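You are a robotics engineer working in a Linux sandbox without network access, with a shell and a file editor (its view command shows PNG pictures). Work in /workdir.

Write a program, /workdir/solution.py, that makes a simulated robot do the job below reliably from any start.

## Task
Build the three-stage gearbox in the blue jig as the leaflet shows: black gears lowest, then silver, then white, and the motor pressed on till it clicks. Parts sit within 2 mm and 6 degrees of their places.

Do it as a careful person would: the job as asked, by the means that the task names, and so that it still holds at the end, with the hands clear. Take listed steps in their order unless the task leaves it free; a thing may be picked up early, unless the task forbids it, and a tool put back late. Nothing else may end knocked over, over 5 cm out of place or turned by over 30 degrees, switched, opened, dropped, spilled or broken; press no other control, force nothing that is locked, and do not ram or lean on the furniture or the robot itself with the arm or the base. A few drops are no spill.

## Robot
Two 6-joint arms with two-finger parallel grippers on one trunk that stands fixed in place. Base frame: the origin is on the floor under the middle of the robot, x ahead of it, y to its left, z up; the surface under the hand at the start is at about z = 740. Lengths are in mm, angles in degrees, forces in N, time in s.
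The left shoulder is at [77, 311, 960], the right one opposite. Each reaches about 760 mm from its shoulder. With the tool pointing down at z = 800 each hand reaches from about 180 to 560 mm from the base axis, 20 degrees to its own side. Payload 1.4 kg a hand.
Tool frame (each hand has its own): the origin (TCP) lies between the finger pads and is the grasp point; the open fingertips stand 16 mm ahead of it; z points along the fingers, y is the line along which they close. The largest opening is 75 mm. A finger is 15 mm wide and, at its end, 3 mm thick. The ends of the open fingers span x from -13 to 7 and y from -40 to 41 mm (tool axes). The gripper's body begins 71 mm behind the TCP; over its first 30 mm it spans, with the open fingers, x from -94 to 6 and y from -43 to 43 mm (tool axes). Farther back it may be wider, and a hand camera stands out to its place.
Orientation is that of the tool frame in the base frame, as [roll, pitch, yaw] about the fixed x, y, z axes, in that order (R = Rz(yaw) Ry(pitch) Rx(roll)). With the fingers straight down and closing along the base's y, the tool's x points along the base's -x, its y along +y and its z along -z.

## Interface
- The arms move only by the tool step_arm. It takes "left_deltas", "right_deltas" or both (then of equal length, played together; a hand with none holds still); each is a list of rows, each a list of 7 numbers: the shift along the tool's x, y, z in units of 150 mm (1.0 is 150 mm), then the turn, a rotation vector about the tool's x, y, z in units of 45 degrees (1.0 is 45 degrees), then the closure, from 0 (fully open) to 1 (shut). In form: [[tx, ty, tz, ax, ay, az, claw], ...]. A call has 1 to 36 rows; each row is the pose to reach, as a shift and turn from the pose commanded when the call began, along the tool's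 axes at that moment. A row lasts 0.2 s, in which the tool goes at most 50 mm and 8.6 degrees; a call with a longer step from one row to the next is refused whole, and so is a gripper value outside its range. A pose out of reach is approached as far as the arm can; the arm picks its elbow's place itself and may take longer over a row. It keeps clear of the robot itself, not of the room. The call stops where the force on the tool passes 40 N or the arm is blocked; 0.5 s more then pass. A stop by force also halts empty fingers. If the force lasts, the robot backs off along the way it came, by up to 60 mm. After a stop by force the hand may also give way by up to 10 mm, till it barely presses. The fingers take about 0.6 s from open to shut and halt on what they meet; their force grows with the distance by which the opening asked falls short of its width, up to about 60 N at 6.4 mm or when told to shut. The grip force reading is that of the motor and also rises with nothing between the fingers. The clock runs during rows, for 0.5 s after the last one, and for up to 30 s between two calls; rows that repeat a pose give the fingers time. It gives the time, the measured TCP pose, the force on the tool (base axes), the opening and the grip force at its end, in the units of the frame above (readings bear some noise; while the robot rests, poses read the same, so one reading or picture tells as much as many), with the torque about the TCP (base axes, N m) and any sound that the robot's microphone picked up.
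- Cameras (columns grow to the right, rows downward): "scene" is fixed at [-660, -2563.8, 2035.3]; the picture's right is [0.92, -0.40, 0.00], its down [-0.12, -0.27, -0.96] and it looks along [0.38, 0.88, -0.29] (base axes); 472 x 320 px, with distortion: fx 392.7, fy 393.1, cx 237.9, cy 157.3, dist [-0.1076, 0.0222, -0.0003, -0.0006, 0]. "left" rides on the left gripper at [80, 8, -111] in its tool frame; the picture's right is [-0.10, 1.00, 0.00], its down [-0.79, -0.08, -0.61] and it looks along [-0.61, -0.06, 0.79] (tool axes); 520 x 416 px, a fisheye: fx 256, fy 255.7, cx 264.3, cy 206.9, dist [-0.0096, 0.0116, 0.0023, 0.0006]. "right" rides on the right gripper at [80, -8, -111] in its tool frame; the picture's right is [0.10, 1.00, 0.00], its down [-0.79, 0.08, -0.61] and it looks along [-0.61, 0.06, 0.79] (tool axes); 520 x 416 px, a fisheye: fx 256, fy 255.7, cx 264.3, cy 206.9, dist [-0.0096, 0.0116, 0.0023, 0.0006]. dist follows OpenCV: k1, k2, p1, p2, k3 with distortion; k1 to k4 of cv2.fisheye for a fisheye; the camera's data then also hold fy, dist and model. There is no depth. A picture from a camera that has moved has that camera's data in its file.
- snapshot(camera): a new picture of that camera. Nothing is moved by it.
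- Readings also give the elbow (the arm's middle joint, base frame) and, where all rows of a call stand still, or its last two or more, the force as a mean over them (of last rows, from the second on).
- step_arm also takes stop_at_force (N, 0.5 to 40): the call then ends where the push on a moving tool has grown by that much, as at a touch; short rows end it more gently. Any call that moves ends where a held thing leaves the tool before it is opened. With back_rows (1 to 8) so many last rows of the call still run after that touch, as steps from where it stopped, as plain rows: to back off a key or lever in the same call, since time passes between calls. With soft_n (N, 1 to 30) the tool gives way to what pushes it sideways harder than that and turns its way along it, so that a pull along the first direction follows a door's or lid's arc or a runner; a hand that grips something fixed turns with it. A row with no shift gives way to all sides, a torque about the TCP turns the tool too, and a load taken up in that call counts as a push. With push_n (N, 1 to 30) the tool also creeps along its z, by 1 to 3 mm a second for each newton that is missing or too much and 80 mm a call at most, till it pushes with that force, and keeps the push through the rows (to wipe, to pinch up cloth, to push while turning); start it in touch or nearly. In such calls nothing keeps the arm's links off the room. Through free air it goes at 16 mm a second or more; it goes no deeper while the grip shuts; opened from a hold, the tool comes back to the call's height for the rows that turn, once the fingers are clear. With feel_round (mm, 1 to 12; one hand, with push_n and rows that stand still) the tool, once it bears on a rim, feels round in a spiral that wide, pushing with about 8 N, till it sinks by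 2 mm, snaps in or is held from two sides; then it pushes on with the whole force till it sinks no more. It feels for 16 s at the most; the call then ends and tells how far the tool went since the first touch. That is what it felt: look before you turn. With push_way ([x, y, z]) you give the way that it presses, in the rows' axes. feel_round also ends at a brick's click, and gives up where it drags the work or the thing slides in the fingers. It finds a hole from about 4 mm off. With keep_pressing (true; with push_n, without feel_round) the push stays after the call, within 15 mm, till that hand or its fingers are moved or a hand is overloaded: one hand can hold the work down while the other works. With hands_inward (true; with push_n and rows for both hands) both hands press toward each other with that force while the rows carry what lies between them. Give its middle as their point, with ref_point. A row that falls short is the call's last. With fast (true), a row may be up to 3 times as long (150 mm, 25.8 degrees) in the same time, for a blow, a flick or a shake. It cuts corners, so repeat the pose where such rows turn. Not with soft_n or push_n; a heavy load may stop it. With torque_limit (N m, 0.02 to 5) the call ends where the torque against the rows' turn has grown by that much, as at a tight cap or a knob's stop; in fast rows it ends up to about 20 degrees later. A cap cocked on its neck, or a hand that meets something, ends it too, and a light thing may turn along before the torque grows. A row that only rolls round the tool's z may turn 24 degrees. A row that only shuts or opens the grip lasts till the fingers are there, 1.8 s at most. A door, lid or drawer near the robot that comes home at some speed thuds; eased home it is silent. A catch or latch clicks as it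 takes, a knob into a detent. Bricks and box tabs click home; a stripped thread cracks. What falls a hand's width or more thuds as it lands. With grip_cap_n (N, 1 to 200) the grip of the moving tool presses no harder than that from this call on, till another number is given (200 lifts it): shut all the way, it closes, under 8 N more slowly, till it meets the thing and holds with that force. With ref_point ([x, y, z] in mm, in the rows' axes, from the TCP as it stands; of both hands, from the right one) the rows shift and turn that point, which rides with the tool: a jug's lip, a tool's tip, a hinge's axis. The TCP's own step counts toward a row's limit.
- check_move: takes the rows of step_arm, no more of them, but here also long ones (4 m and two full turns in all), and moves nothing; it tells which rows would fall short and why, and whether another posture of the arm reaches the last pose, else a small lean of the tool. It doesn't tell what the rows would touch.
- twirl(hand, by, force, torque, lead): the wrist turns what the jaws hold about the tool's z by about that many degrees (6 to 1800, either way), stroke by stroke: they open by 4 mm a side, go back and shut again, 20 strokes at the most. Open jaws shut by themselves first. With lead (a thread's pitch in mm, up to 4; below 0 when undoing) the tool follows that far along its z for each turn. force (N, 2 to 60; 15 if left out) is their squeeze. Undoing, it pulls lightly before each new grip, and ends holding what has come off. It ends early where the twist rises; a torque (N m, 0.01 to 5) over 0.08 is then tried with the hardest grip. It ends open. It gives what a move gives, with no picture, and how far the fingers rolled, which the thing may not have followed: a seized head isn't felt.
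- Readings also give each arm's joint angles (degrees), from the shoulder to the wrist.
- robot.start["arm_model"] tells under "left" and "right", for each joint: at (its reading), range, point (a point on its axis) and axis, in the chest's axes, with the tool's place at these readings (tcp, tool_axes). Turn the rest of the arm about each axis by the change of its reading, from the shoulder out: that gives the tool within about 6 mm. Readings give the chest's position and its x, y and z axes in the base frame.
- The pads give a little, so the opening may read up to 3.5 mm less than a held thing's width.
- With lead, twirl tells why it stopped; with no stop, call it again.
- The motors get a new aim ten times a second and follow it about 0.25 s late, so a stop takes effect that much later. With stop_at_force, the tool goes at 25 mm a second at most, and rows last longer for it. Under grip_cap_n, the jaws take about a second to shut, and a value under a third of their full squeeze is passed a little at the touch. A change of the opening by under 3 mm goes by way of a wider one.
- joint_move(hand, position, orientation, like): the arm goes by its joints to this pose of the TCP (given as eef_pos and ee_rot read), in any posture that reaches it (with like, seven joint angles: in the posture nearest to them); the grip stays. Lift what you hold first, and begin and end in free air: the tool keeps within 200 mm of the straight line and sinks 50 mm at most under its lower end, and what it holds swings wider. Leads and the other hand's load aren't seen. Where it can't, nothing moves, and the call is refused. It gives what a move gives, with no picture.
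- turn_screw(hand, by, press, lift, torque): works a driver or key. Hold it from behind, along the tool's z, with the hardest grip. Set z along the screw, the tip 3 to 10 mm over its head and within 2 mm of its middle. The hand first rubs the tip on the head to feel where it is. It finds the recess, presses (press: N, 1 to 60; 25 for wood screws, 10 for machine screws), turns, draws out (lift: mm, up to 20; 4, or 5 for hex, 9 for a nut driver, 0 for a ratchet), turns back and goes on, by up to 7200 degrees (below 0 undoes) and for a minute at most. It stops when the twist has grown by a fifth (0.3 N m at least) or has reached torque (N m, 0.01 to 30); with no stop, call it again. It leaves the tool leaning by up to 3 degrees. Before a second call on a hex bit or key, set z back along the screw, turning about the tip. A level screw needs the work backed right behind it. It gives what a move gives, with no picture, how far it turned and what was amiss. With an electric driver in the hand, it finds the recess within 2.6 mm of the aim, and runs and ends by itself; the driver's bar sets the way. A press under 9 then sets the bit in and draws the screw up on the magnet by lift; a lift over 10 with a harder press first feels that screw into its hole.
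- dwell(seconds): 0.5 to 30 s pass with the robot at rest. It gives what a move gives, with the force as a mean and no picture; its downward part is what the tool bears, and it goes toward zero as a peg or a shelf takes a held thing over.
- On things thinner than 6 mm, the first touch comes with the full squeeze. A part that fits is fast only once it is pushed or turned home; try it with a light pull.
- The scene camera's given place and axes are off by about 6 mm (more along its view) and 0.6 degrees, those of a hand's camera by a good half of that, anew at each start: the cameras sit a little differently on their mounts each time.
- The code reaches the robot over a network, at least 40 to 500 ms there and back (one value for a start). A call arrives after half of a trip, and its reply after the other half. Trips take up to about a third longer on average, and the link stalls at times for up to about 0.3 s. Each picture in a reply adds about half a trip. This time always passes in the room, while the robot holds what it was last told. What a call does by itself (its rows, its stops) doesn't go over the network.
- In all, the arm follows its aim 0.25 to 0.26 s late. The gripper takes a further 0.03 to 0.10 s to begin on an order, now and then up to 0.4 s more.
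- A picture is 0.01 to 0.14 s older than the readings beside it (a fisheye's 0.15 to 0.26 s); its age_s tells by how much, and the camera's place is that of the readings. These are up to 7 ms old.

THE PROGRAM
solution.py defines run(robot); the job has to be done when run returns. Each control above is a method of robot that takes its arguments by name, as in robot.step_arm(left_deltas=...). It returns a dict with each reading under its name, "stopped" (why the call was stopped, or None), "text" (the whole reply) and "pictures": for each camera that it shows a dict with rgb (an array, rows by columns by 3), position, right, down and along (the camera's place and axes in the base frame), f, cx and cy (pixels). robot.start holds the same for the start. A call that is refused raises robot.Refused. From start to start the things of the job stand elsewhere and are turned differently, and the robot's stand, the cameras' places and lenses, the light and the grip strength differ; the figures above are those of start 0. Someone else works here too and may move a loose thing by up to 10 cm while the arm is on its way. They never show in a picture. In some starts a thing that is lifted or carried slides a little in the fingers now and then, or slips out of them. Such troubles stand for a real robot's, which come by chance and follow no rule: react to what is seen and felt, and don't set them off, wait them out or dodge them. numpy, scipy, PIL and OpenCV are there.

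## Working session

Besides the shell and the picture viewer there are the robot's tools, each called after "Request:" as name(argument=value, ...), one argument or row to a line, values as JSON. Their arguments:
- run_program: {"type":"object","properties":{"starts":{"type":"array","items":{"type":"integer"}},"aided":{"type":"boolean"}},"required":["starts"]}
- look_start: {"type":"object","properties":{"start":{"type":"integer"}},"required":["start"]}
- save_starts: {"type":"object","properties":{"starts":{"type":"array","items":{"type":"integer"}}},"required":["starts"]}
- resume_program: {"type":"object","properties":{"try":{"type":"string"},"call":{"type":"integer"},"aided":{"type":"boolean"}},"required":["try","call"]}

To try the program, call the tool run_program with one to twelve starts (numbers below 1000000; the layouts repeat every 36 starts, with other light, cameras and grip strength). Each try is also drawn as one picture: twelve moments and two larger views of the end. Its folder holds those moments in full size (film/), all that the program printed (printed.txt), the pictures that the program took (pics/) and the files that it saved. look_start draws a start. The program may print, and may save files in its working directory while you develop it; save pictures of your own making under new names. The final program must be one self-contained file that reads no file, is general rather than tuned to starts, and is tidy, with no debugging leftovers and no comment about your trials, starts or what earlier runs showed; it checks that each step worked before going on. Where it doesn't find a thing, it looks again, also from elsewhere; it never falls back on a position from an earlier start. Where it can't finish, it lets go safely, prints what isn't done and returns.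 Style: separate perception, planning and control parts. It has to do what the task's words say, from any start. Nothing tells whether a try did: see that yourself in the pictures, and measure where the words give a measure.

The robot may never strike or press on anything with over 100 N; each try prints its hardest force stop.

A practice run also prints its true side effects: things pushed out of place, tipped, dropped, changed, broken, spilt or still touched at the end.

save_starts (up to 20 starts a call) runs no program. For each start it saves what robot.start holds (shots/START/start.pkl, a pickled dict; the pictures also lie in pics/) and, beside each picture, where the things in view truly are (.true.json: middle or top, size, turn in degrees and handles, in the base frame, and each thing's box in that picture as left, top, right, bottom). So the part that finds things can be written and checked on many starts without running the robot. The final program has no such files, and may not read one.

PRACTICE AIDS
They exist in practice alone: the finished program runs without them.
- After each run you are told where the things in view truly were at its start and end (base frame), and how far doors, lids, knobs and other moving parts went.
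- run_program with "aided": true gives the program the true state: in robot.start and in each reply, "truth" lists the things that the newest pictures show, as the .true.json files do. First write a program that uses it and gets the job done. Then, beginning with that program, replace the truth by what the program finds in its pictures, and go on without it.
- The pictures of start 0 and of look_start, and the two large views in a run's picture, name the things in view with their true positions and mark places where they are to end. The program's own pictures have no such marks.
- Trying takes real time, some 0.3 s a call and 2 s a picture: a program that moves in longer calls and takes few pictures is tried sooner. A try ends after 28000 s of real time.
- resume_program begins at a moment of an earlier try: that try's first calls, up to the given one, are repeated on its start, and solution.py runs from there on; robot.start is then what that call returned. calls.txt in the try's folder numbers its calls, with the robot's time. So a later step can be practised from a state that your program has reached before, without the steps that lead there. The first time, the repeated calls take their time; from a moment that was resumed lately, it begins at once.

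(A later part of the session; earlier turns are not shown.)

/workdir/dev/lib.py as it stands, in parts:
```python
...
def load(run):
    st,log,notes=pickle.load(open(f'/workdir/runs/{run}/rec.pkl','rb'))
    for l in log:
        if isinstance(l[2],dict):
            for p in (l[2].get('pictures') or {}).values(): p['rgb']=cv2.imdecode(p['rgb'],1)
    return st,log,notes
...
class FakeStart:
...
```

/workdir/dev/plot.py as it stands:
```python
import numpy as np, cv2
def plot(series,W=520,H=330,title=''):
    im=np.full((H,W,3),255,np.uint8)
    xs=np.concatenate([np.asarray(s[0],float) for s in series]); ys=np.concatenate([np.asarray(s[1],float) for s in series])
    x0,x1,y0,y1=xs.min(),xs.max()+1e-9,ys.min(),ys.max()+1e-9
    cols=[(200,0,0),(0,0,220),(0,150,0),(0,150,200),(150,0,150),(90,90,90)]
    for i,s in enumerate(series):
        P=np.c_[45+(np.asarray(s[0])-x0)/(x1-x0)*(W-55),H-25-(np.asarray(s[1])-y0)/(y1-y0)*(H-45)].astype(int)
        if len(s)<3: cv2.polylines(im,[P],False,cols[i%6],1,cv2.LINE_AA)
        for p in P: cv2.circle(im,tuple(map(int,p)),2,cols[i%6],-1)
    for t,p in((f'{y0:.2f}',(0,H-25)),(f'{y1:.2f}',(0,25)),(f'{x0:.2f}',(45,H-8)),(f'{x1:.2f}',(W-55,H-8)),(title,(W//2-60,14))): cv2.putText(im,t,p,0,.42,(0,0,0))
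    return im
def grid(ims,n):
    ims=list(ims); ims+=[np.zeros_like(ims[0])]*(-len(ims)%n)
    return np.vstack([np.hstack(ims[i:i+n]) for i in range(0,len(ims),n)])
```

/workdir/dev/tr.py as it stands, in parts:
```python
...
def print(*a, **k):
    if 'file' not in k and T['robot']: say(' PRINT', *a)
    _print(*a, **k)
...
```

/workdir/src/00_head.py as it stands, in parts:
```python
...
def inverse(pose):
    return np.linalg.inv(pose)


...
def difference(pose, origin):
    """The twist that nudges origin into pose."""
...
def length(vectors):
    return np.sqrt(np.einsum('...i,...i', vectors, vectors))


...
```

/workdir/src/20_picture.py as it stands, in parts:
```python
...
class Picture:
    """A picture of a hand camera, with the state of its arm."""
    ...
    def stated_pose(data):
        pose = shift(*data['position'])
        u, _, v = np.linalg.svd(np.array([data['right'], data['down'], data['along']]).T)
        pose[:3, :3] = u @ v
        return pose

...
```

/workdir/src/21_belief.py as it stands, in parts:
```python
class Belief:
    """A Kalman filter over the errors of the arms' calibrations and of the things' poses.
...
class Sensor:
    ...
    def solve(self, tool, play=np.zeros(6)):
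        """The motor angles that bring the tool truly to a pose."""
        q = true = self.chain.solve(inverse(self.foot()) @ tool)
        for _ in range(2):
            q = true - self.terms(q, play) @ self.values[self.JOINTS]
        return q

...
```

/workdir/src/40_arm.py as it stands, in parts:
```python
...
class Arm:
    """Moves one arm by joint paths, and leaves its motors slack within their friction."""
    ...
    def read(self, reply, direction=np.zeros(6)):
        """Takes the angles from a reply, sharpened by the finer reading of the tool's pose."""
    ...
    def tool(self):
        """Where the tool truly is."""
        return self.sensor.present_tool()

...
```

View /workdir/view/a.png

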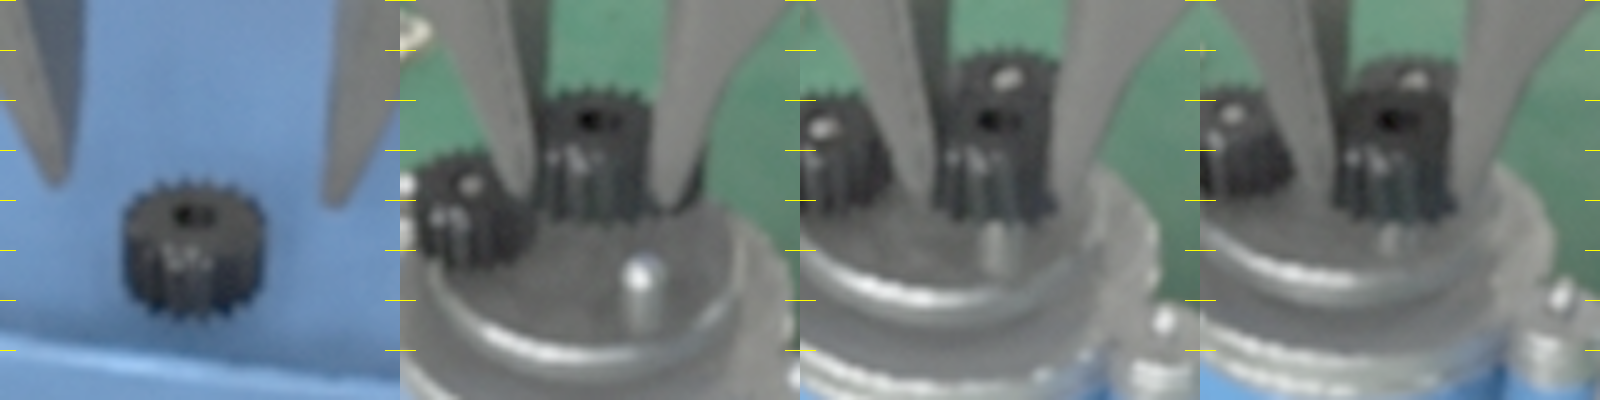

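```bash
cd /workdir/dev; cat > h2.py <<'E'
from lib import *
D=[]
for run in sys.argv[1:]:
    st,log,notes=pickle.load(open(f'/workdir/runs/{run}/rec.pkl','rb'))
    arms={n:Arm(FakeStart(st),n,Belief()) for n in('right','left')}; d=[]
    for n in notes:
        a=arms[n['arm']]; prev=log[n['call']-1]
        if prev[0]!='step_arm' or n['arm']+'_deltas' not in prev[1]: continue
        a.read(prev[2]); pic=log[n['call']][2]['pictures'][n['arm']]
        q=a.chain.solve(Picture.stated_pose(pic)@inverse(a.sensor.mount)); e=difference(a.chain.tool(q),a.chain.tool(a.q))
        d.append(length(e[:3]))
        if d[-1]>.7: print('  ',run,n['call']+1,n['tag'],e,q-a.q, 'dt',log[n['call']][2]['taken'],prev[2]['clock'])
    print(run,len(d),np.percentile(d,[50,75,90,97]))
E
timeout 500 python3 h2.py 025_start1 025_start3 025_start20 025_start18 025_start0| cut -c1-190
```

```text
   025_start1 7 pictures [ 0.52  0.64  0.05  0.08 -0.06 -0.02] [ 0.01  0.22 -0.43  0.1  -0.02  0.03] dt  15.1
   025_start1 9 pictures [-1.18  0.37 -0.47 -0.06  0.38  0.06] [ 0.06  0.27 -0.44  0.56 -0.    0.  ] dt  18.7
   025_start1 18 pictures [-0.75 -0.22  0.01  0.01  0.    0.01] [-0.1  -0.1   0.14 -0.03 -0.   -0.11] dt  35.8
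   025_start1 20 pictures [-0.84  0.25  0.17  0.    0.03 -0.01] [-0.03 -0.37  0.64 -0.25  0.01 -0.03] dt  39.0
   025_start1 28 pictures [-0.35  0.05  1.13 -0.09 -0.08  0.01] [-0.03 -0.37  0.48 -0.23 -0.02 -0.03] dt  58.6
   025_start1 34 pictures [-1.59  0.43  0.05  0.1   0.02 -0.  ] [-0.14 -0.27  0.45 -0.08 -0.1  -0.09] dt  69.5
   025_start1 36 pictures [-1.76  0.99 -0.04  0.1  -0.   -0.01] [-0.11 -0.79  1.52 -0.65 -0.08 -0.08] dt  72.7
   025_start1 38 pictures [-1.42 -0.36  0.05  0.03  0.01 -0.06] [-0.15 -0.23  0.44 -0.17 -0.02 -0.09] dt  76.5
   025_start1 43 pictures [-0.    0.78 -0.1   0.04 -0.05 -0.01] [ 0.1   0.04 -0.03 -0.07  0.02  0.11] dt  92.5
   025_start1 52 inspect [-0.76 -0.21  0.43  0.05 -0.02 -0.04] [-0.05 -0.2   0.26 -0.08 -0.04  0.03] dt  125.3
   025_start1 55 pick [-0.9   0.06  0.54  0.07 -0.03 -0.02] [-0.04 -0.25  0.34 -0.09 -0.06  0.05] dt  132.7
   025_start1 61 set_down [-0.8   0.61  0.51  0.07  0.03 -0.  ] [-0.02 -0.4   0.65 -0.18 -0.04  0.01] dt  145.0
   025_start1 71 pick [ 0.59  0.38 -0.04  0.08 -0.03  0.04] [ 0.    0.14 -0.26  0.06 -0.07 -0.02] dt  174.5
   025_start1 78 insert [ 0.58  0.8   0.02 -0.02 -0.08 -0.01] [ 0.09  0.12 -0.19 -0.    0.07  0.09] dt  188.4
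   025_start1 83 hover [ 0.05  0.74  0.07  0.01 -0.06 -0.  ] [ 0.1   0.01 -0.04 -0.04  0.03  0.1 ] dt  195.4
   025_start1 96 check_seat [ 0.11  0.88 -0.04 -0.01 -0.08  0.04] [ 0.12  0.04 -0.05 -0.06  0.05  0.08] dt  214.0
   025_start1 117 insert [ 0.96 -0.58  0.39  0.03 -0.09 -0.1 ] [-0.13  0.01 -0.12  0.01  0.01 -0.02] dt  253.7
   025_start1 165 insert [ 0.63  0.32  0.28  0.07 -0.06 -0.04] [-0.01  0.05 -0.15  0.01 -0.04  0.03] dt  332.5
   025_start1 167 hover [ 0.62  0.41  0.16  0.03 -0.07  0.04] [ 0.02  0.07 -0.15 -0.   -0.01 -0.02] dt  335.5
   025_start1 174 inspect [ 0.05  0.67  0.37  0.05 -0.05  0.03] [ 0.08 -0.02 -0.07  0.02  0.01  0.05] dt  351.0
   025_start1 195 check_seat [ 0.46  0.58  0.08  0.01 -0.04  0.  ] [ 0.05  0.09 -0.16  0.03  0.01  0.05] dt  385.1
   025_start1 240 inspect [ 0.11 -0.61  0.55  0.05 -0.04 -0.01] [-0.07  0.06 -0.25  0.17 -0.08 -0.01] dt  465.8
   025_start1 288 inspect [-0.14  0.96 -0.01  0.02 -0.1   0.02] [ 0.11 -0.06  0.12 -0.18  0.04  0.09] dt  545.8
   025_start1 290 pick [-0.27  0.89  0.16  0.02 -0.09  0.03] [ 0.11 -0.08  0.12 -0.15  0.04  0.08] dt  550.8
   025_start1 297 insert [ 0.39  0.7   0.27  0.   -0.04  0.05] [ 0.08  0.07 -0.17  0.06  0.02  0.02] dt  564.8
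   025_start1 299 hover [ 0.24  0.64  0.2   0.04 -0.05  0.04] [ 0.06  0.03 -0.08 -0.01 -0.01  0.03] dt  567.4
   025_start1 313 inspect [ 0.55  0.38  0.23  0.03 -0.05 -0.02] [-0.01  0.12 -0.27  0.09  0.02  0.01] dt  590.2
   025_start1 316 pick [-0.02  1.12  0.    0.   -0.03  0.05] [ 0.1   0.22 -0.42  0.18  0.03  0.04] dt  596.9
   025_start1 325 hover [ 0.72  0.2   0.16  0.   -0.06 -0.02] [-0.01  0.09 -0.16  0.02  0.02  0.01] dt  612.6
   025_start1 331 check_seat [ 0.53  0.62  0.1   0.02 -0.04  0.06] [ 0.05  0.1  -0.17  0.02 -0.   -0.01] dt  622.6
   025_start1 333 inspect [ 0.4   0.63  0.08 -0.01 -0.07 -0.03] [ 0.06  0.09 -0.15  0.02  0.07  0.09] dt  627.4
   025_start1 335 inspect [ 1.59 -0.32  0.67 -0.01 -0.22  0.01] [-0.01  0.03 -0.24 -0.01 -0.05 -0.  ] dt  632.4
   025_start1 352 insert [ 0.51  0.51 -0.23  0.02 -0.07  0.05] [ 0.04  0.09 -0.09 -0.08  0.01 -0.01] dt  664.4
   025_start1 362 check_seat [ 0.42  0.65  0.12  0.   -0.06  0.06] [ 0.07  0.08 -0.16  0.02  0.02  0.01] dt  679.8
   025_start1 381 check_seat [ 0.45  0.77  0.07  0.01 -0.06  0.04] [ 0.08  0.1  -0.16  0.    0.03  0.04] dt  718.4
   025_start1 400 hover [ 0.44  0.5   0.26  0.02 -0.03  0.01] [ 0.04  0.07 -0.17  0.07 -0.    0.03] dt  754.7
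   025_start1 422 hover [ 0.21  0.69  0.19  0.05 -0.12  0.04] [ 0.08 -0.03  0.01 -0.11  0.01  0.04] dt  799.1
   025_start1 434 hover [-0.12  1.15  0.24 -0.   -0.08  0.06] [ 0.17 -0.01 -0.05 -0.03  0.05  0.11] dt  815.7
   025_start1 496 insert [-0.05  0.8   0.01  0.06 -0.04  0.01] [ 0.09  0.   -0.01 -0.07 -0.02  0.08] dt  908.7
   025_start1 499 hover [ 0.05  0.73 -0.07  0.03 -0.04  0.  ] [ 0.09  0.03 -0.03 -0.06  0.    0.09] dt  912.6
   025_start1 581 hover [ 0.43  1.09 -0.1   0.05 -0.03 -0.01] [ 0.1   0.14 -0.2   0.   -0.02  0.11] dt  1045.5
   025_start1 644 insert [-0.08  0.82  0.01  0.   -0.02  0.01] [ 0.11  0.04 -0.06 -0.    0.02  0.1 ] dt  1141.5
   025_start1 648 hover [ 0.53  0.61 -0.11 -0.01 -0.08 -0.02] [ 0.06  0.1  -0.14 -0.04  0.06  0.08] dt  1146.7
   025_start1 715 insert [ 0.24  0.66  0.08 -0.02 -0.08 -0.02] [ 0.09  0.04 -0.08 -0.03  0.06  0.1 ] dt  1258.3
   025_start1 787 insert [ 0.21  0.74  0.03  0.03 -0.04  0.04] [ 0.08  0.05 -0.09 -0.01 -0.    0.04] dt  1365.9
   025_start1 943 hover [ 0.12  0.77  0.25  0.04 -0.03  0.  ] [ 0.08  0.03 -0.11  0.04 -0.01  0.08] dt  1606.9
   025_start1 1000 inspect [-0.71 -0.45 -1.75 -0.02  0.17 -0.03] [-0.04  0.09  0.23 -0.15 -0.02 -0.01] dt  1698.2
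   025_start1 1009 insert [ 0.06  0.68  0.24 -0.01 -0.08 -0.02] [ 0.1  -0.01 -0.05 -0.02  0.06  0.11] dt  1715.3
   025_start1 1028 inspect [ 0.39  1.1   0.57  0.08 -0.15  0.02] [ 0.07  0.07 -0.26  0.03  0.09  0.03] dt  1744.9
   025_start1 1030 pick [-0.15  1.23  0.01  0.05 -0.04  0.08] [ 0.11  0.14 -0.26  0.06  0.01  0.03] dt  1748.9
   025_start1 1047 check_seat [ 0.34  0.64 -0.04  0.03 -0.04  0.06] [ 0.06  0.08 -0.11 -0.02 -0.01  0.  ] dt  1778.8
   025_start1 1084 check_seat [ 0.43  0.59 -0.06  0.01 -0.01  0.05] [ 0.05  0.13 -0.2   0.06 -0.    0.  ] dt  1843.6
   025_start1 1088 pick [ 0.15  0.68  0.08 -0.03 -0.07  0.06] [ 0.12  0.06 -0.12  0.03  0.08  0.04] dt  1851.6
   025_start1 1137 pick [ 0.47  0.02  0.66  0.02 -0.05 -0.01] [ 0.    0.08 -0.3   0.17 -0.02  0.03] dt  1939.5
   025_start1 1157 insert [-0.15 -0.77  0.06  0.11 -0.05 -0.04] [-0.12 -0.21  0.3  -0.23 -0.07 -0.08] dt  1976.8
   025_start1 1170 inspect [ 0.83  1.45  2.    0.27 -0.1   0.01] [-0.02  0.27 -0.86  0.3  -0.04 -0.01] dt  2000.7
   025_start1 1179 insert [ 0.49  0.61  0.41  0.02 -0.06  0.02] [ 0.06  0.07 -0.16  0.03  0.03  0.04] dt  2021.0
   025_start1 1224 check_seat [ 0.16  0.68  0.25  0.02 -0.02  0.04] [ 0.08  0.06 -0.11  0.03  0.01  0.04] dt  2094.6
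025_start1 154 [0.63 0.77 1.03 1.54]
   025_start3 18 pictures [-0.76  0.1  -0.36  0.09  0.06 -0.  ] [-0.07 -0.04  0.16 -0.02 -0.03 -0.07] dt  33.9
   025_start3 20 pictures [-0.74  0.29 -0.06  0.1   0.08  0.  ] [-0.04 -0.13  0.24  0.01 -0.04 -0.03] dt  37.1
   025_start3 26 pictures [ 0.49  0.58  0.05 -0.03 -0.07  0.02] [ 0.06  0.12 -0.18  0.02  0.07  0.05] dt  47.4
   025_start3 28 pictures [-0.69  0.16  0.06  0.03  0.11 -0.01] [-0.01 -0.08  0.1   0.09  0.03 -0.02] dt  55.2
   025_start3 34 pictures [-0.88  0.27 -0.27  0.1   0.07 -0.  ] [-0.05 -0.09  0.19  0.03 -0.05 -0.03] dt  66.0
   025_start3 36 pictures [-1.58  0.77 -0.21  0.16  0.09  0.03] [-0.06 -0.66  1.33 -0.51 -0.09 -0.07] dt  69.2
   025_start3 38 pictures [-0.32 -0.5  -0.42 -0.04 -0.06 -0.04] [-0.07 -0.23  0.53 -0.38 -0.   -0.03] dt  72.9
   025_start3 43 pictures [ 0.27  0.84  0.52  0.07 -0.12 -0.02] [ 0.06  0.18 -0.44  0.13  0.04  0.07] dt  89.0
   025_start3 52 inspect [-0.74  0.09  0.18  0.05  0.06 -0.01] [-0.02 -0.12  0.12  0.07 -0.04  0.01] dt  122.2
   025_start3 68 hover [-0.71  0.04  0.19  0.05  0.09 -0.04] [-0.03 -0.08  0.07  0.11  0.01  0.  ] dt  152.3
   025_start3 80 hover [-0.75 -0.34 -0.15  0.01  0.12 -0.03] [-0.06 -0.01  0.01  0.1   0.04 -0.05] dt  169.3
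   025_start3 100 check_seat [-0.84 -0.2  -0.01  0.07  0.03 -0.07] [-0.08 -0.1   0.16  0.   -0.05  0.01] dt  198.7
   025_start3 113 insert [ 2.14 -0.34  1.63  0.15 -0.26 -0.12] [-0.15  0.08 -0.45  0.07  0.02 -0.03] dt  228.4
   025_start3 118 hover [ 0.57  0.4   0.28  0.   -0.08 -0.04] [ 0.02  0.13 -0.28  0.09  0.07  0.04] dt  234.9
   025_start3 151 pick [-0.9   0.05  0.02  0.09  0.06 -0.09] [-0.04 -0.12  0.18  0.05 -0.04  0.07] dt  294.5
   025_start3 245 insert [ 1.37  0.65  1.83  0.1  -0.31 -0.1 ] [ 0.01  0.02 -0.38  0.05  0.12  0.06] dt  456.2
   025_start3 295 hover [ 0.55  0.76  0.55  0.02 -0.15 -0.06] [ 0.07  0.05 -0.18 -0.04  0.11  0.08] dt  535.8
   025_start3 323 insert [-0.92  0.4  -0.1   0.1   0.08 -0.05] [-0.02 -0.14  0.23  0.04 -0.03  0.04] dt  594.5
   025_start3 328 hover [-0.88 -0.06 -0.09  0.05  0.09 -0.02] [-0.05 -0.1   0.17  0.02 -0.01 -0.03] dt  600.8
   025_start3 334 check_seat [-0.81  0.06 -0.06  0.09  0.06 -0.05] [-0.05 -0.11  0.18  0.03 -0.04  0.02] dt  610.6
   025_start3 569 inspect [ 0.34  0.13  0.62  0.01 -0.07 -0.08] [ 0.02 -0.07 -0.06  0.06  0.06  0.08] dt  1023.6
   025_start3 580 hover [ 0.27  0.13  0.63  0.04 -0.05 -0.05] [-0.    0.   -0.12  0.06  0.02  0.04] dt  1042.0
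   025_start3 593 inspect [-1.43 -0.01 -2.36  0.02  0.33 -0.08] [-0.    0.04  0.35 -0.05  0.05  0.05] dt  1064.8
   025_start3 615 hover [ 0.7   0.12  0.21  0.04 -0.06 -0.12] [-0.02  0.09 -0.19  0.02  0.06  0.07] dt  1103.0
   025_start3 699 inspect [-1.04  0.32 -0.08  0.12  0.07 -0.03] [-0.05 -0.14  0.13  0.12 -0.09  0.02] dt  1253.0
   025_start3 701 pick [-0.99  0.19 -0.38  0.15  0.07 -0.05] [-0.08 -0.05  0.13  0.04 -0.12  0.01] dt  1259.3
   025_start3 752 set_down [-1.04 -0.04 -0.27  0.05  0.05  0.01] [-0.09 -0.09  0.21 -0.06 -0.04 -0.09] dt  1342.5
   025_start3 762 inspect [-1.49  0.08 -0.12  0.12  0.08 -0.11] [-0.11 -0.2   0.38 -0.03 -0.01  0.  ] dt  1363.9
   025_start3 766 pick [-1.22  0.29 -0.49  0.12  0.08 -0.03] [-0.08 -0.11  0.28 -0.03 -0.03 -0.03] dt  1374.3
   025_start3 796 hover [ 0.32  0.6   0.47  0.06 -0.07 -0.04] [ 0.04  0.06 -0.18  0.03  0.03  0.07] dt  1440.9
   025_start3 856 pictures [ 0.57  0.54  0.29  0.05 -0.12  0.  ] [ 0.04  0.04 -0.14 -0.02  0.01  0.04] dt  1551.5
   025_start3 873 pictures [-1.73 -0.05 -5.28 -0.07  0.67 -0.  ] [ 0.02  0.11  0.97 -0.4   0.02  0.01] dt  1581.6
   025_start3 875 pictures [ 0.87  0.71  0.1   0.03 -0.15 -0.01] [ 0.03  0.24 -0.46  0.07  0.06  0.03] dt  1585.1
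   025_start3 877 pictures [ 0.85  0.7   0.22  0.03 -0.1   0.03] [-0.01  0.14 -0.24  0.01  0.06 -0.03] dt  1588.4
   025_start3 881 pictures [-0.79 -0.29  0.17  0.01  0.15  0.03] [-0.04 -0.02  0.01  0.16  0.02 -0.07] dt  1598.8
025_start3 159 [0.49 0.68 0.92 1.57]
   025_start20 18 pictures [ 0.09  0.75  0.09 -0.03 -0.02  0.03] [ 0.11 -0.12  0.14 -0.06  0.01  0.08] dt  33.3
   025_start20 20 pictures [-0.09  0.82 -0.16 -0.04 -0.05  0.  ] [ 0.07 -0.51  1.   -0.55  0.02  0.07] dt  36.2
   025_start20 22 pictures [-0.31  0.29 -0.75  0.04 -0.02  0.02] [ 0.01 -0.33  0.8  -0.48 -0.04  0.  ] dt  39.3
   025_start20 24 pictures [-1.29 -0.49 -2.69 -0.13  0.41  0.02] [-0.01 -0.1   0.78 -0.26 -0.03 -0.02] dt  42.6
   025_start20 26 pictures [-0.3  -0.78 -0.23 -0.01  0.09 -0.04] [-0.1  -0.08  0.17 -0.01 -0.05 -0.06] dt  45.8
   025_start20 28 pictures [ 0.12  1.19 -0.25 -0.02 -0.07 -0.07] [ 0.12 -0.28  0.53 -0.33  0.01  0.19] dt  53.1
   025_start20 32 pictures [ 0.41  1.38 -0.47 -0.06 -0.04  0.03] [ 0.2  -0.13  0.31 -0.26  0.1   0.14] dt  61.4
   025_start20 34 pictures [ 0.8   1.48  0.08 -0.09 -0.03  0.01] [ 0.25 -0.14  0.19 -0.14  0.09  0.24] dt  64.4
   025_start20 36 pictures [ 0.03  1.31  0.09  0.   -0.05  0.03] [ 0.14 -0.22  0.33 -0.15 -0.03  0.1 ] dt  68.0
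   025_start20 50 inspect [-0.42  0.1  -0.55  0.01  0.03  0.02] [-0.01 -0.08  0.28 -0.16 -0.   -0.03] dt  117.6
   025_start20 63 insert [ 1.13  1.48 -0.31 -0.12 -0.06  0.09] [ 0.26 -0.06  0.19 -0.21  0.11  0.16] dt  143.6
   025_start20 68 hover [ 0.82  1.3  -0.   -0.11 -0.05  0.02] [ 0.22 -0.1   0.19 -0.16  0.11  0.18] dt  150.0
   025_start20 83 hover [ 1.22  1.69  0.02 -0.1  -0.1   0.05] [ 0.28 -0.11  0.2  -0.19  0.08  0.22] dt  169.6
   025_start20 94 check_seat [ 1.04  1.69 -0.19 -0.08 -0.06  0.07] [ 0.27 -0.09  0.2  -0.17  0.08  0.19] dt  184.5
   025_start20 97 inspect [ 0.4   0.17  0.57  0.01 -0.08  0.04] [ 0.02 -0.03 -0.06  0.02 -0.03 -0.01] dt  195.0
   025_start20 111 insert [ 0.73 -0.22  0.15  0.03  0.06 -0.02] [-0.1   0.14 -0.3   0.18 -0.08 -0.06] dt  222.5
   025_start20 125 inspect [-0.19  0.63 -0.62 -0.   -0.03  0.07] [ 0.06 -0.12  0.37 -0.27 -0.01 -0.01] dt  251.6
   025_start20 135 insert [ 0.78  1.53 -0.28 -0.06 -0.07  0.05] [ 0.23 -0.12  0.27 -0.22  0.07  0.17] dt  270.5
   025_start20 139 hover [ 0.56  1.29 -0.32 -0.11 -0.07 -0.02] [ 0.2  -0.15  0.33 -0.28  0.11  0.2 ] dt  275.2
   025_start20 145 check_seat [ 0.44  1.15 -0.27 -0.09 -0.05  0.04] [ 0.17 -0.12  0.28 -0.23  0.08  0.11] dt  287.1
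   025_start20 226 inspect [-0.    0.94 -0.09 -0.04 -0.1  -0.03] [ 0.04 -0.32  0.62 -0.4  -0.04  0.09] dt  436.2
   025_start20 228 pick [ 0.2   1.18 -0.14 -0.04 -0.06  0.06] [ 0.09 -0.26  0.53 -0.35 -0.02  0.03] dt  440.9
   025_start20 234 insert [ 0.39  1.12 -0.24 -0.06 -0.09  0.02] [ 0.14 -0.18  0.37 -0.29  0.02  0.12] dt  450.9
   025_start20 237 hover [ 0.22  1.2   0.02 -0.07 -0.04  0.04] [ 0.15 -0.2   0.34 -0.21  0.05  0.1 ] dt  454.6
   025_start20 255 check_seat [ 0.39  1.04 -0.14 -0.04 -0.04 -0.02] [ 0.13 -0.12  0.24 -0.16  0.04  0.15] dt  478.8
   025_start20 275 inspect [ 0.5   1.7  -0.4  -0.02 -0.06  0.1 ] [ 0.17 -0.27  0.61 -0.4   0.    0.07] dt  531.4
   025_start20 278 pick [ 0.37  1.03 -0.19 -0.08 -0.08  0.01] [ 0.11 -0.34  0.73 -0.5   0.03  0.09] dt  537.1
   025_start20 284 insert [ 0.    0.99 -0.08 -0.04 -0.04  0.02] [ 0.1  -0.2   0.37 -0.22  0.02  0.08] dt  547.8
   025_start20 286 hover [ 0.21  1.18 -0.13 -0.04 -0.07  0.03] [ 0.13 -0.2   0.38 -0.26  0.02  0.1 ] dt  550.2
   025_start20 291 check_seat [ 0.09  1.16 -0.43 -0.02 -0.03 -0.02] [ 0.12 -0.18  0.41 -0.27  0.03  0.14] dt  558.3
   025_start20 296 pick [ 0.29  0.45  0.55  0.03 -0.02  0.03] [ 0.04  0.03 -0.18  0.13 -0.02  0.01] dt  572.5
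   025_start20 364 inspect [ 1.33  1.36 -0.09 -0.14 -0.09  0.01] [ 0.22 -0.27  0.52 -0.4   0.04  0.2 ] dt  700.0
   025_start20 366 pick [ 1.04  1.72 -0.26 -0.11 -0.03  0.03] [ 0.23 -0.27  0.59 -0.41  0.08  0.18] dt  704.4
   025_start20 371 insert [ 0.02  1.15 -0.01 -0.01 -0.09 -0.01] [ 0.1  -0.25  0.42 -0.25 -0.02  0.12] dt  714.0
   025_start20 374 hover [ 0.18  1.29 -0.62  0.03 -0.04  0.  ] [ 0.13 -0.12  0.36 -0.24 -0.02  0.13] dt  717.6
   025_start20 380 hover [ 0.51  1.12 -0.24 -0.07 -0.05  0.05] [ 0.16 -0.13  0.29 -0.23  0.05  0.1 ] dt  726.0
   025_start20 392 hover [-0.14  1.36 -0.14 -0.05 -0.04  0.03] [ 0.13 -0.28  0.52 -0.29  0.04  0.1 ] dt  741.2
   025_start20 451 insert [ 0.33  1.26 -0.36  0.01 -0.05  0.04] [ 0.14 -0.13  0.31 -0.21 -0.01  0.11] dt  824.2
   025_start20 456 hover [-0.33  1.01 -0.17 -0.03 -0.01  0.02] [ 0.08 -0.25  0.48 -0.26  0.03  0.07] dt  830.5
   025_start20 477 check_seat [ 0.    0.99 -0.23 -0.01 -0.06  0.02] [ 0.09 -0.22  0.44 -0.27 -0.02  0.08] dt  860.9
   025_start20 479 inspect [ 0.31 -1.16 -0.47  0.01  0.1  -0.01] [-0.25  0.05  0.07 -0.03 -0.12 -0.23] dt  866.7
< truncated 37 characters >09 -0.44 -0.05 -0.05  0.05] [ 0.15 -0.1   0.3  -0.27  0.02  0.09] dt  909.4
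   025_start20 506 pick [ 0.35  1.3  -0.34 -0.04 -0.06  0.04] [ 0.14 -0.13  0.35 -0.29  0.02  0.1 ] dt  912.6
   025_start20 512 insert [ 0.15  0.81 -0.33 -0.03 -0.05  0.02] [ 0.09 -0.12  0.28 -0.22  0.02  0.08] dt  922.8
   025_start20 514 hover [-0.08  0.91 -0.25 -0.01 -0.05  0.02] [ 0.08 -0.17  0.34 -0.23  0.    0.06] dt  925.2
   025_start20 519 check_seat [ 0.02  0.85 -0.63 -0.02 -0.05  0.01] [ 0.09 -0.13  0.37 -0.29  0.01  0.07] dt  933.2
   025_start20 554 pictures [ 0.43  0.34  0.44 -0.   -0.03  0.05] [ 0.05  0.08 -0.26  0.14 -0.01  0.  ] dt  999.1
   025_start20 567 pictures [ 0.66 -0.58 -0.22  0.12  0.01  0.06] [-0.14 -0.05  0.13 -0.15 -0.15 -0.16] dt  1021.2
   025_start20 569 pictures [ 0.8  -1.07 -0.09 -0.02  0.12 -0.03] [-0.25  0.02  0.01  0.07 -0.08 -0.22] dt  1024.4
   025_start20 580 pictures [ 0.58  0.16  0.54 -0.05 -0.07  0.04] [ 0.04  0.2  -0.49  0.22  0.04 -0.01] dt  1046.1
   025_start20 587 pictures [ 0.24  1.09  0.05 -0.06 -0.08  0.03] [ 0.14 -0.24  0.31 -0.17 -0.02  0.11] dt  1059.5
   025_start20 589 pictures [ 0.48  1.08 -0.86 -0.07 -0.03  0.04] [ 0.13 -0.63  1.39 -0.84  0.04  0.08] dt  1062.4
   025_start20 593 pictures [-0.82 -0.4  -1.6  -0.03  0.22 -0.  ] [-0.03 -0.2   0.74 -0.31 -0.   -0.03] dt  1068.9
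   025_start20 604 pictures [ 0.14 -0.15 -1.42 -0.1   0.29  0.03] [-0.06  0.47 -0.58  0.39 -0.13 -0.06] dt  1093.4
   025_start20 608 pictures [ 0.61  0.05  0.49  0.02 -0.02  0.01] [ 0.02  0.28 -0.64  0.34 -0.02  0.02] dt  1099.8
   025_start20 619 pictures [-0.51 -0.03 -0.91  0.05  0.11  0.05] [-0.02 -0.1   0.38 -0.16 -0.05 -0.06] dt  1119.3
   025_start20 621 pictures [ 0.35 -0.79 -0.41  0.06  0.07  0.02] [-0.13  0.05 -0.01 -0.   -0.11 -0.12] dt  1122.6
   025_start20 623 pictures [ 0.52 -0.76 -0.    0.05  0.1  -0.03] [-0.2   0.03 -0.04  0.06 -0.1  -0.17] dt  1125.7
   025_start20 630 pictures [0.53 0.37 0.34 0.06 0.01 0.03] [-0.01  0.38 -0.79  0.39 -0.06 -0.02] dt  1140.7
   025_start20 632 pictures [-1.11 -0.02 -1.67  0.01  0.39  0.04] [-0.    0.08  0.2   0.11 -0.   -0.04] dt  1144.2
   025_start20 641 pictures [-0.14  0.85 -0.11 -0.03  0.   -0.01] [ 0.12 -0.11  0.18 -0.08  0.03  0.13] dt  1159.6
   025_start20 643 pictures [ 0.7   0.64 -0.23 -0.06 -0.16  0.01] [ 0.1  -0.26  0.55 -0.46  0.    0.08] dt  1162.5
   025_start20 647 pictures [ 0.04 -0.46 -0.67  0.01  0.07  0.03] [-0.06 -0.08  0.31 -0.17 -0.07 -0.08] dt  1169.0
   025_start20 649 pictures [ 0.33 -0.89 -0.17  0.04  0.1   0.  ] [-0.18 -0.06  0.12 -0.03 -0.1  -0.18] dt  1172.1
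   025_start20 669 pictures [-0.13  0.73 -0.14 -0.02 -0.06  0.04] [ 0.06 -0.19  0.29 -0.16 -0.02  0.02] dt  1213.2
   025_start20 671 pictures [-0.21  0.88 -0.27 -0.   -0.02  0.02] [ 0.05 -0.47  0.94 -0.48 -0.    0.03] dt  1216.1
   025_start20 677 pictures [ 0.37 -0.93 -0.11 -0.02  0.07  0.01] [-0.17  0.05 -0.04  0.06 -0.01 -0.18] dt  1226.0
   025_start20 686 pictures [-0.32 -0.67 -1.66 -0.12  0.28 -0.01] [-0.06  0.12  0.14  0.03 -0.09 -0.03] dt  1247.8
   025_start20 688 pictures [ 0.71  0.13 -0.37  0.05 -0.04  0.03] [-0.01  0.25 -0.37  0.08 -0.05 -0.03] dt  1250.9
   025_start20 690 pictures [-0.57  0.57 -0.67  0.09  0.17 -0.01] [ 0.03 -0.04  0.23  0.   -0.02  0.04] dt  1254.2
   025_start20 697 pictures [ 0.08  0.7  -0.05 -0.04 -0.03  0.03] [ 0.1  -0.12  0.17 -0.1   0.01  0.08] dt  1267.0
   025_start20 699 pictures [ 0.14  0.98 -0.05 -0.06 -0.05  0.04] [ 0.11 -0.5   0.95 -0.53  0.04  0.06] dt  1269.9
   025_start20 729 pictures [ 0.2  -0.82 -0.33  0.04  0.12  0.03] [-0.13 -0.02  0.1  -0.01 -0.14 -0.13] dt  1323.7
   025_start20 731 pictures [ 0.64 -1.01  0.14 -0.03  0.12  0.02] [-0.22 -0.   -0.02  0.12 -0.08 -0.24] dt  1326.8
   025_start20 744 pictures [-0.5   0.39 -1.85  0.02  0.32  0.04] [0.04 0.22 0.   0.1  0.02 0.  ] dt  1353.8
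   025_start20 751 pictures [ 0.32  1.04 -0.2  -0.08 -0.06 -0.01] [ 0.15 -0.22  0.34 -0.22  0.01  0.15] dt  1367.0
   025_start20 753 pictures [ 0.39  1.18 -0.2  -0.06 -0.08  0.08] [ 0.11 -0.64  1.25 -0.71 -0.01  0.03] dt  1369.9
   025_start20 757 pictures [-0.18  0.   -2.65 -0.02  0.15  0.01] [ 0.   -0.1   0.81 -0.55 -0.   -0.  ] dt  1376.4
   025_start20 759 pictures [-1.11 -0.98 -0.93 -0.09  0.28 -0.  ] [-0.09 -0.    0.26  0.03 -0.03 -0.09] dt  1379.5
   025_start20 781 pictures [-0.31  0.77 -1.58  0.07  0.08  0.02] [ 0.05 -0.3   0.92 -0.51 -0.    0.03] dt  1424.5
   025_start20 785 pictures [ 0.08 -0.65 -0.72  0.05  0.1   0.03] [-0.1  -0.02  0.19 -0.1  -0.12 -0.1 ] dt  1430.9
   025_start20 787 pictures [ 0.66 -0.86 -0.08  0.    0.12 -0.01] [-0.21  0.08 -0.08  0.09 -0.08 -0.2 ] dt  1434.0
   025_start20 805 pictures [-0.03  0.83 -0.1  -0.07 -0.02  0.06] [ 0.15 -0.12  0.19 -0.11  0.06  0.09] dt  1467.3
   025_start20 807 pictures [-0.3   0.98 -0.08  0.04 -0.04  0.02] [ 0.07 -0.45  0.87 -0.44 -0.04  0.06] dt  1470.3
   025_start20 809 pictures [-0.44 -0.   -1.12  0.02  0.11  0.06] [-0.01 -0.16  0.55 -0.28 -0.05 -0.05] dt  1473.6
   025_start20 831 pictures [-0.1   0.82 -0.05 -0.02 -0.03 -0.04] [ 0.07 -0.17  0.24 -0.11 -0.01  0.11] dt  1516.5
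   025_start20 835 pictures [ 0.31 -0.14  1.5  -0.09 -0.19  0.06] [ 0.   -0.14 -0.07 -0.01  0.   -0.06] dt  1522.7
   025_start20 837 pictures [-0.89 -0.84 -1.58 -0.03  0.33  0.02] [-0.09  0.02  0.3   0.01 -0.05 -0.1 ] dt  1526.2
   025_start20 839 pictures [ 0.14 -0.78 -0.13  0.01  0.12 -0.02] [-0.15  0.06 -0.03  0.08 -0.06 -0.14] dt  1529.3
   025_start20 846 pictures [ 0.99  0.44  1.53  0.18 -0.16  0.05] [-0.05  0.22 -0.74  0.29 -0.07 -0.08] dt  1545.1
   025_start20 850 pictures [-0.46  0.08 -0.77  0.02  0.18  0.02] [ 0.    0.06  0.04  0.07  0.04 -0.02] dt  1551.7
   025_start20 857 pictures [ 0.02  1.08  0.11 -0.04 -0.02 -0.01] [ 0.14 -0.18  0.23 -0.09  0.02  0.15] dt  1564.5
   025_start20 859 pictures [ 0.46  0.99 -0.21 -0.08 -0.07  0.05] [ 0.13 -0.45  0.9  -0.56  0.04  0.07] dt  1567.4
   025_start20 883 pictures [-0.07 -0.77 -0.04  0.05  0.11 -0.03] [-0.16  0.03 -0.02  0.08 -0.08 -0.13] dt  1614.0
   025_start20 891 pictures [ 0.67 -0.82 -0.81  0.01  0.08  0.01] [-0.14  0.09  0.   -0.04 -0.09 -0.13] dt  1626.5
   025_start20 893 pictures [ 0.72 -1.05 -0.12 -0.07  0.13  0.03] [-0.22  0.05 -0.02  0.1  -0.05 -0.25] dt  1629.6
   025_start20 902 pictures [-0.39 -0.64 -2.05 -0.09  0.33 -0.04] [-0.06  0.22  0.03  0.09 -0.04 -0.02] dt  1648.2
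   025_start20 911 pictures [ 0.39  0.94  0.12 -0.07 -0.04 -0.03] [ 0.15 -0.18  0.21 -0.11  0.02  0.18] dt  1664.6
   025_start20 913 pictures [ 0.45  1.42  0.1  -0.05  0.01  0.02] [ 0.16 -0.52  0.95 -0.46  0.07  0.12] dt  1667.6
   025_start20 915 pictures [-0.13  0.89 -0.08  0.   -0.02  0.  ] [ 0.08 -0.3   0.58 -0.3   0.01  0.08] dt  1670.7
   025_start20 917 pictures [-0.42 -0.19 -0.54  0.02  0.07  0.  ] [-0.02 -0.19  0.47 -0.22 -0.03 -0.02] dt  1674.1
   025_start20 926 pictures [0.67 0.03 0.29 0.   0.08 0.01] [-0.08  0.16 -0.29  0.18 -0.05 -0.09] dt  1696.1
   025_start20 930 pictures [-0.41 -0.31 -1.91 -0.02  0.35  0.01] [-0.04  0.31 -0.16  0.2  -0.06 -0.04] dt  1702.3
   025_start20 941 pictures [-0.18  0.86 -0.23  0.   -0.02  0.08] [ 0.06 -0.39  0.77 -0.4  -0.02 -0.02] dt  1721.9
   025_start20 943 pictures [-0.61 -0.11 -1.22  0.04  0.25  0.02] [-0.03  0.11  0.06  0.09 -0.02 -0.04] dt  1725.2
   025_start20 945 pictures [ 0.25 -0.78 -0.8   0.05  0.11  0.02] [-0.13  0.06  0.06 -0.04 -0.12 -0.11] dt  1728.5
   025_start20 947 pictures [ 0.51 -0.84 -0.08 -0.02  0.08  0.01] [-0.18  0.04 -0.03  0.06 -0.04 -0.18] dt  1731.6
   025_start20 965 pictures [ 0.21  0.85  0.25 -0.02 -0.09  0.04] [ 0.13 -0.13  0.11 -0.07 -0.02  0.09] dt  1765.6
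   025_start20 967 pictures [ 0.17  0.7  -0.21 -0.02 -0.09  0.04] [ 0.07 -0.33  0.67 -0.43 -0.01  0.04] dt  1768.5
   025_start20 969 pictures [-0.59  0.08 -0.9   0.05  0.13  0.03] [-0.01 -0.14  0.47 -0.2  -0.06 -0.02] dt  1771.9
   025_start20 973 pictures [ 0.38 -0.75  0.12 -0.01  0.03  0.03] [-0.13 -0.04  0.03  0.04 -0.01 -0.16] dt  1778.3
   025_start20 997 pictures [ 0.07 -0.45 -0.71  0.02  0.06  0.07] [-0.06  0.02  0.13 -0.1  -0.06 -0.12] dt  1823.8
   025_start20 999 pictures [ 0.29 -0.69 -0.01 -0.01  0.1  -0.02] [-0.14  0.08 -0.09  0.11 -0.04 -0.12] dt  1826.9
   025_start20 1019 pictures [ 0.09  0.8   0.07 -0.06 -0.06  0.  ] [ 0.11 -0.16  0.2  -0.12  0.01  0.11] dt  1868.2
   025_start20 1021 pictures [ 0.15  1.18  0.04 -0.07 -0.04  0.05] [ 0.13 -0.53  0.99 -0.53  0.05  0.07] dt  1871.1
   025_start20 1025 pictures [-0.19 -0.4  -0.66  0.01  0.05  0.06] [-0.05 -0.16  0.45 -0.24 -0.06 -0.1 ] dt  1877.7
   025_start20 1027 pictures [ 0.09 -0.75  0.16  0.03  0.06 -0.01] [-0.13 -0.06  0.05  0.04 -0.06 -0.12] dt  1880.8
025_start20 331 [0.54 0.9  1.33 1.91]
   025_start18 18 pictures [ 0.91  0.13 -0.04 -0.02 -0.03  0.03] [ 0.1   0.12 -0.16  0.02 -0.    0.07] dt  34.0
   025_start18 20 pictures [ 0.94  0.21  0.17 -0.02 -0.03  0.01] [ 0.09  0.31 -0.63  0.28  0.02  0.08] dt  37.4
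   025_start18 28 pictures [ 0.67  0.2   0.11  0.01 -0.02 -0.02] [ 0.06  0.26 -0.52  0.25  0.02  0.07] dt  56.9
   025_start18 32 pictures [ 0.96 -0.17 -0.01  0.09 -0.   -0.05] [ 0.05  0.34 -0.64  0.36  0.01  0.12] dt  65.5
   025_start18 34 pictures [ 0.95 -1.06 -0.01  0.03  0.02 -0.02] [-0.02  1.24 -2.46  1.25 -0.01  0.01] dt  69.1
   025_start18 110 pictures [-0.26  0.02 -1.37  0.08  0.14 -0.02] [-0.01  0.1   0.11 -0.05 -0.01  0.01] dt  223.3
   025_start18 143 inspect [ 0.7   0.19 -0.24  0.02 -0.01  0.02] [ 0.05  0.16 -0.25  0.09 -0.01  0.03] dt  279.9
   025_start18 193 set_down [ 0.84 -0.18 -0.58  0.09 -0.06  0.01] [ 0.04  0.34 -0.56  0.28 -0.03  0.09] dt  377.8
   025_start18 285 inspect [-0.1  -0.05 -1.    0.13  0.14  0.01] [-0.03  0.29 -0.43  0.29 -0.09  0.05] dt  556.0
   025_start18 313 pictures [ 0.48  0.13 -0.54  0.07 -0.03 -0.02] [ 0.    0.15 -0.14 -0.02 -0.04  0.06] dt  606.8
   025_start18 317 pick [ 0.61 -0.31  0.45  0.05 -0.07  0.03] [-0.04  0.21 -0.49  0.22 -0.09  0.01] dt  615.3
   025_start18 328 pictures [ 0.75 -0.03 -0.26  0.08 -0.07 -0.01] [-0.02  0.2  -0.29  0.03 -0.07  0.06] dt  634.1
   025_start18 367 pictures [ 3.5  -0.5   5.87 -0.05 -0.88  0.01] [-0.02  0.11 -1.04  0.04 -0.07  0.03] dt  703.5
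   025_start18 371 pictures [ 2.4  -0.4   4.71 -0.05 -0.75  0.03] [-0.03  0.17 -1.07  0.15 -0.08 -0.01] dt  710.5
025_start18 87 [0.46 0.58 0.86 1.41]
   025_start0 9 pictures [ 0.22  0.46  0.86  0.03 -0.09  0.07] [ 0.04  0.05 -0.28  0.14 -0.02 -0.03] dt  15.7
   025_start0 11 pictures [ 0.46  0.33 -0.48  0.01  0.02  0.02] [ 0.05  0.17 -0.21  0.06  0.    0.03] dt  19.0
   025_start0 13 pictures [ 0.54  0.51 -0.14  0.03 -0.04 -0.01] [ 0.09  0.02 -0.   -0.03 -0.05  0.11] dt  22.1
   025_start0 22 pictures [-0.6   0.13 -2.23  0.06  0.31 -0.02] [-0.    0.12  0.28 -0.07 -0.01  0.02] dt  37.7
   025_start0 26 pictures [-0.6  -0.39 -0.3  -0.04  0.01 -0.02] [ 0.02 -0.12  0.23 -0.08  0.03  0.04] dt  44.1
   025_start0 28 pictures [ 0.73  0.03 -0.25 -0.02  0.    0.01] [ 0.06  0.18 -0.27  0.08  0.03  0.04] dt  52.4
   025_start0 32 pictures [ 0.89  0.05  0.11 -0.   -0.   -0.02] [ 0.09  0.12 -0.22  0.09  0.06  0.09] dt  60.5
   025_start0 34 pictures [ 1.05 -0.89  0.04 -0.   -0.03 -0.01] [-0.01  0.37 -0.66  0.26 -0.02  0.01] dt  63.4
   025_start0 36 pictures [ 0.46 -0.14 -0.57  0.03  0.05  0.02] [ 0.02  0.3  -0.43  0.18  0.01  0.  ] dt  67.0
   025_start0 45 pictures [ 0.68  0.49  0.52  0.05 -0.03 -0.  ] [-0.01  0.19 -0.45  0.21 -0.03 -0.  ] dt  89.9
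   025_start0 54 inspect [-0.78 -0.15 -1.31 -0.03  0.17 -0.02] [-0.   -0.05  0.31 -0.09  0.02  0.01] dt  124.2
   025_start0 57 pick [-0.44 -0.23 -0.52 -0.04 -0.    0.02] [-0.01 -0.12  0.35 -0.22  0.01 -0.05] dt  132.2
   025_start0 76 insert [ 0.89 -0.42 -0.06  0.01 -0.05 -0.02] [ 0.    0.19 -0.31  0.1  -0.02  0.04] dt  164.2
   025_start0 81 hover [ 0.83 -0.5  -0.7   0.01  0.   -0.03] [ 0.    0.28 -0.32  0.06  0.01  0.03] dt  170.8
   025_start0 94 check_seat [ 0.88 -0.4  -0.46  0.    0.04  0.02] [ 0.02  0.26 -0.34  0.11  0.01 -0.01] dt  188.0
   025_start0 154 pictures [-0.59 -0.42 -0.28 -0.05 -0.02 -0.06] [-0.06 -0.18  0.39 -0.24  0.04 -0.  ] dt  293.1
   025_start0 160 inspect [ 0.68 -0.14 -0.38  0.04  0.01 -0.01] [-0.    0.18 -0.17  0.01 -0.03  0.02] dt  303.0
   025_start0 172 inspect [ 0.64 -0.02 -0.54  0.02 -0.03  0.  ] [ 0.01  0.15 -0.08 -0.09 -0.03  0.02] dt  320.4
   025_start0 184 inspect [ 0.53 -0.42 -0.56  0.02 -0.   -0.05] [-0.04  0.18 -0.12 -0.05 -0.01  0.02] dt  337.7
   025_start0 232 inspect [ 0.64 -0.08 -0.38  0.02  0.02  0.01] [ 0.01  0.18 -0.17  0.02 -0.02  0.01] dt  407.5
   025_start0 236 inspect [ 0.49 -0.27 -0.42  0.    0.01 -0.04] [-0.01  0.16 -0.13 -0.01  0.01  0.03] dt  413.3
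   025_start0 244 inspect [ 0.74 -0.15 -0.1  -0.02 -0.02 -0.04] [ 0.02  0.13 -0.17  0.01  0.03  0.05] dt  424.7
   025_start0 268 inspect [ 0.55 -0.13 -0.48  0.04  0.02  0.  ] [-0.    0.18 -0.15 -0.   -0.03 -0.  ] dt  459.5
   025_start0 272 inspect [ 0.29 -0.32 -0.62 -0.    0.02 -0.02] [-0.03  0.15 -0.06 -0.06  0.01 -0.01] dt  465.2
   025_start0 286 pictures [ 0.74  0.02 -0.09 -0.02 -0.02 -0.04] [ 0.04  0.16 -0.25  0.06  0.02  0.08] dt  485.0
   025_start0 290 pictures [ 0.48  0.33 -0.5  -0.03  0.02 -0.04] [ 0.07  0.11 -0.07 -0.03  0.04  0.1 ] dt  490.6
   025_start0 292 inspect [ 0.65 -0.16 -0.28  0.01 -0.02 -0.01] [ 0.    0.15 -0.14 -0.02 -0.01  0.02] dt  493.4
   025_start0 304 inspect [ 0.7  -0.03 -0.22  0.01 -0.01 -0.02] [ 0.02  0.15 -0.16  0.    0.    0.05] dt  510.1
   025_start0 372 inspect [ 0.84 -0.02 -0.15 -0.    0.    0.02] [ 0.04  0.17 -0.22  0.05  0.01  0.02] dt  606.8
   025_start0 404 inspect [ 0.47 -0.42 -0.49  0.01 -0.   -0.01] [-0.04  0.16 -0.11 -0.05 -0.02 -0.03] dt  652.4
   025_start0 408 inspect [ 0.78 -0.13 -0.33  0.02 -0.02  0.  ] [ 0.01  0.18 -0.18 -0.01 -0.03  0.01] dt  658.0
   025_start0 428 inspect [ 0.68  0.03 -0.33  0.02  0.02 -0.02] [ 0.03  0.17 -0.18  0.03 -0.    0.05] dt  686.7
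   025_start0 442 pictures [ 0.63  0.24 -0.22  0.04 -0.04 -0.03] [ 0.04  0.12 -0.15  0.01 -0.04  0.07] dt  706.6
   025_start0 444 inspect [ 0.47 -0.23 -0.56  0.    0.01 -0.03] [-0.01  0.17 -0.1  -0.05  0.01  0.02] dt  709.5
   025_start0 472 inspect [ 0.7  -0.26 -0.2  -0.02 -0.02 -0.07] [ 0.01  0.15 -0.16 -0.01  0.04  0.06] dt  749.2
   025_start0 476 inspect [ 0.64 -0.15 -0.36  0.03 -0.02 -0.05] [-0.    0.16 -0.14 -0.02 -0.02  0.05] dt  754.7
   025_start0 496 inspect [ 0.63 -0.35 -0.24 -0.03 -0.   -0.06] [-0.01  0.16 -0.16  0.    0.04  0.04] dt  782.9
   025_start0 540 inspect [ 0.45  0.15 -0.53  0.03  0.03 -0.02] [ 0.03  0.16 -0.1  -0.01 -0.    0.06] dt  845.0
   025_start0 552 inspect [ 0.62 -0.41 -0.36  0.05 -0.   -0.06] [-0.05  0.19 -0.19  0.02 -0.04  0.02] dt  862.0
   025_start0 564 inspect [ 0.6   0.09 -0.39  0.02  0.02 -0.02] [ 0.04  0.16 -0.14  0.01  0.01  0.06] dt  879.4
   025_start0 576 inspect [ 0.62  0.03 -0.51  0.02 -0.01 -0.04] [ 0.03  0.16 -0.11 -0.04 -0.    0.07] dt  896.5
025_start0 258 [0.51 0.63 0.76 0.92]
```

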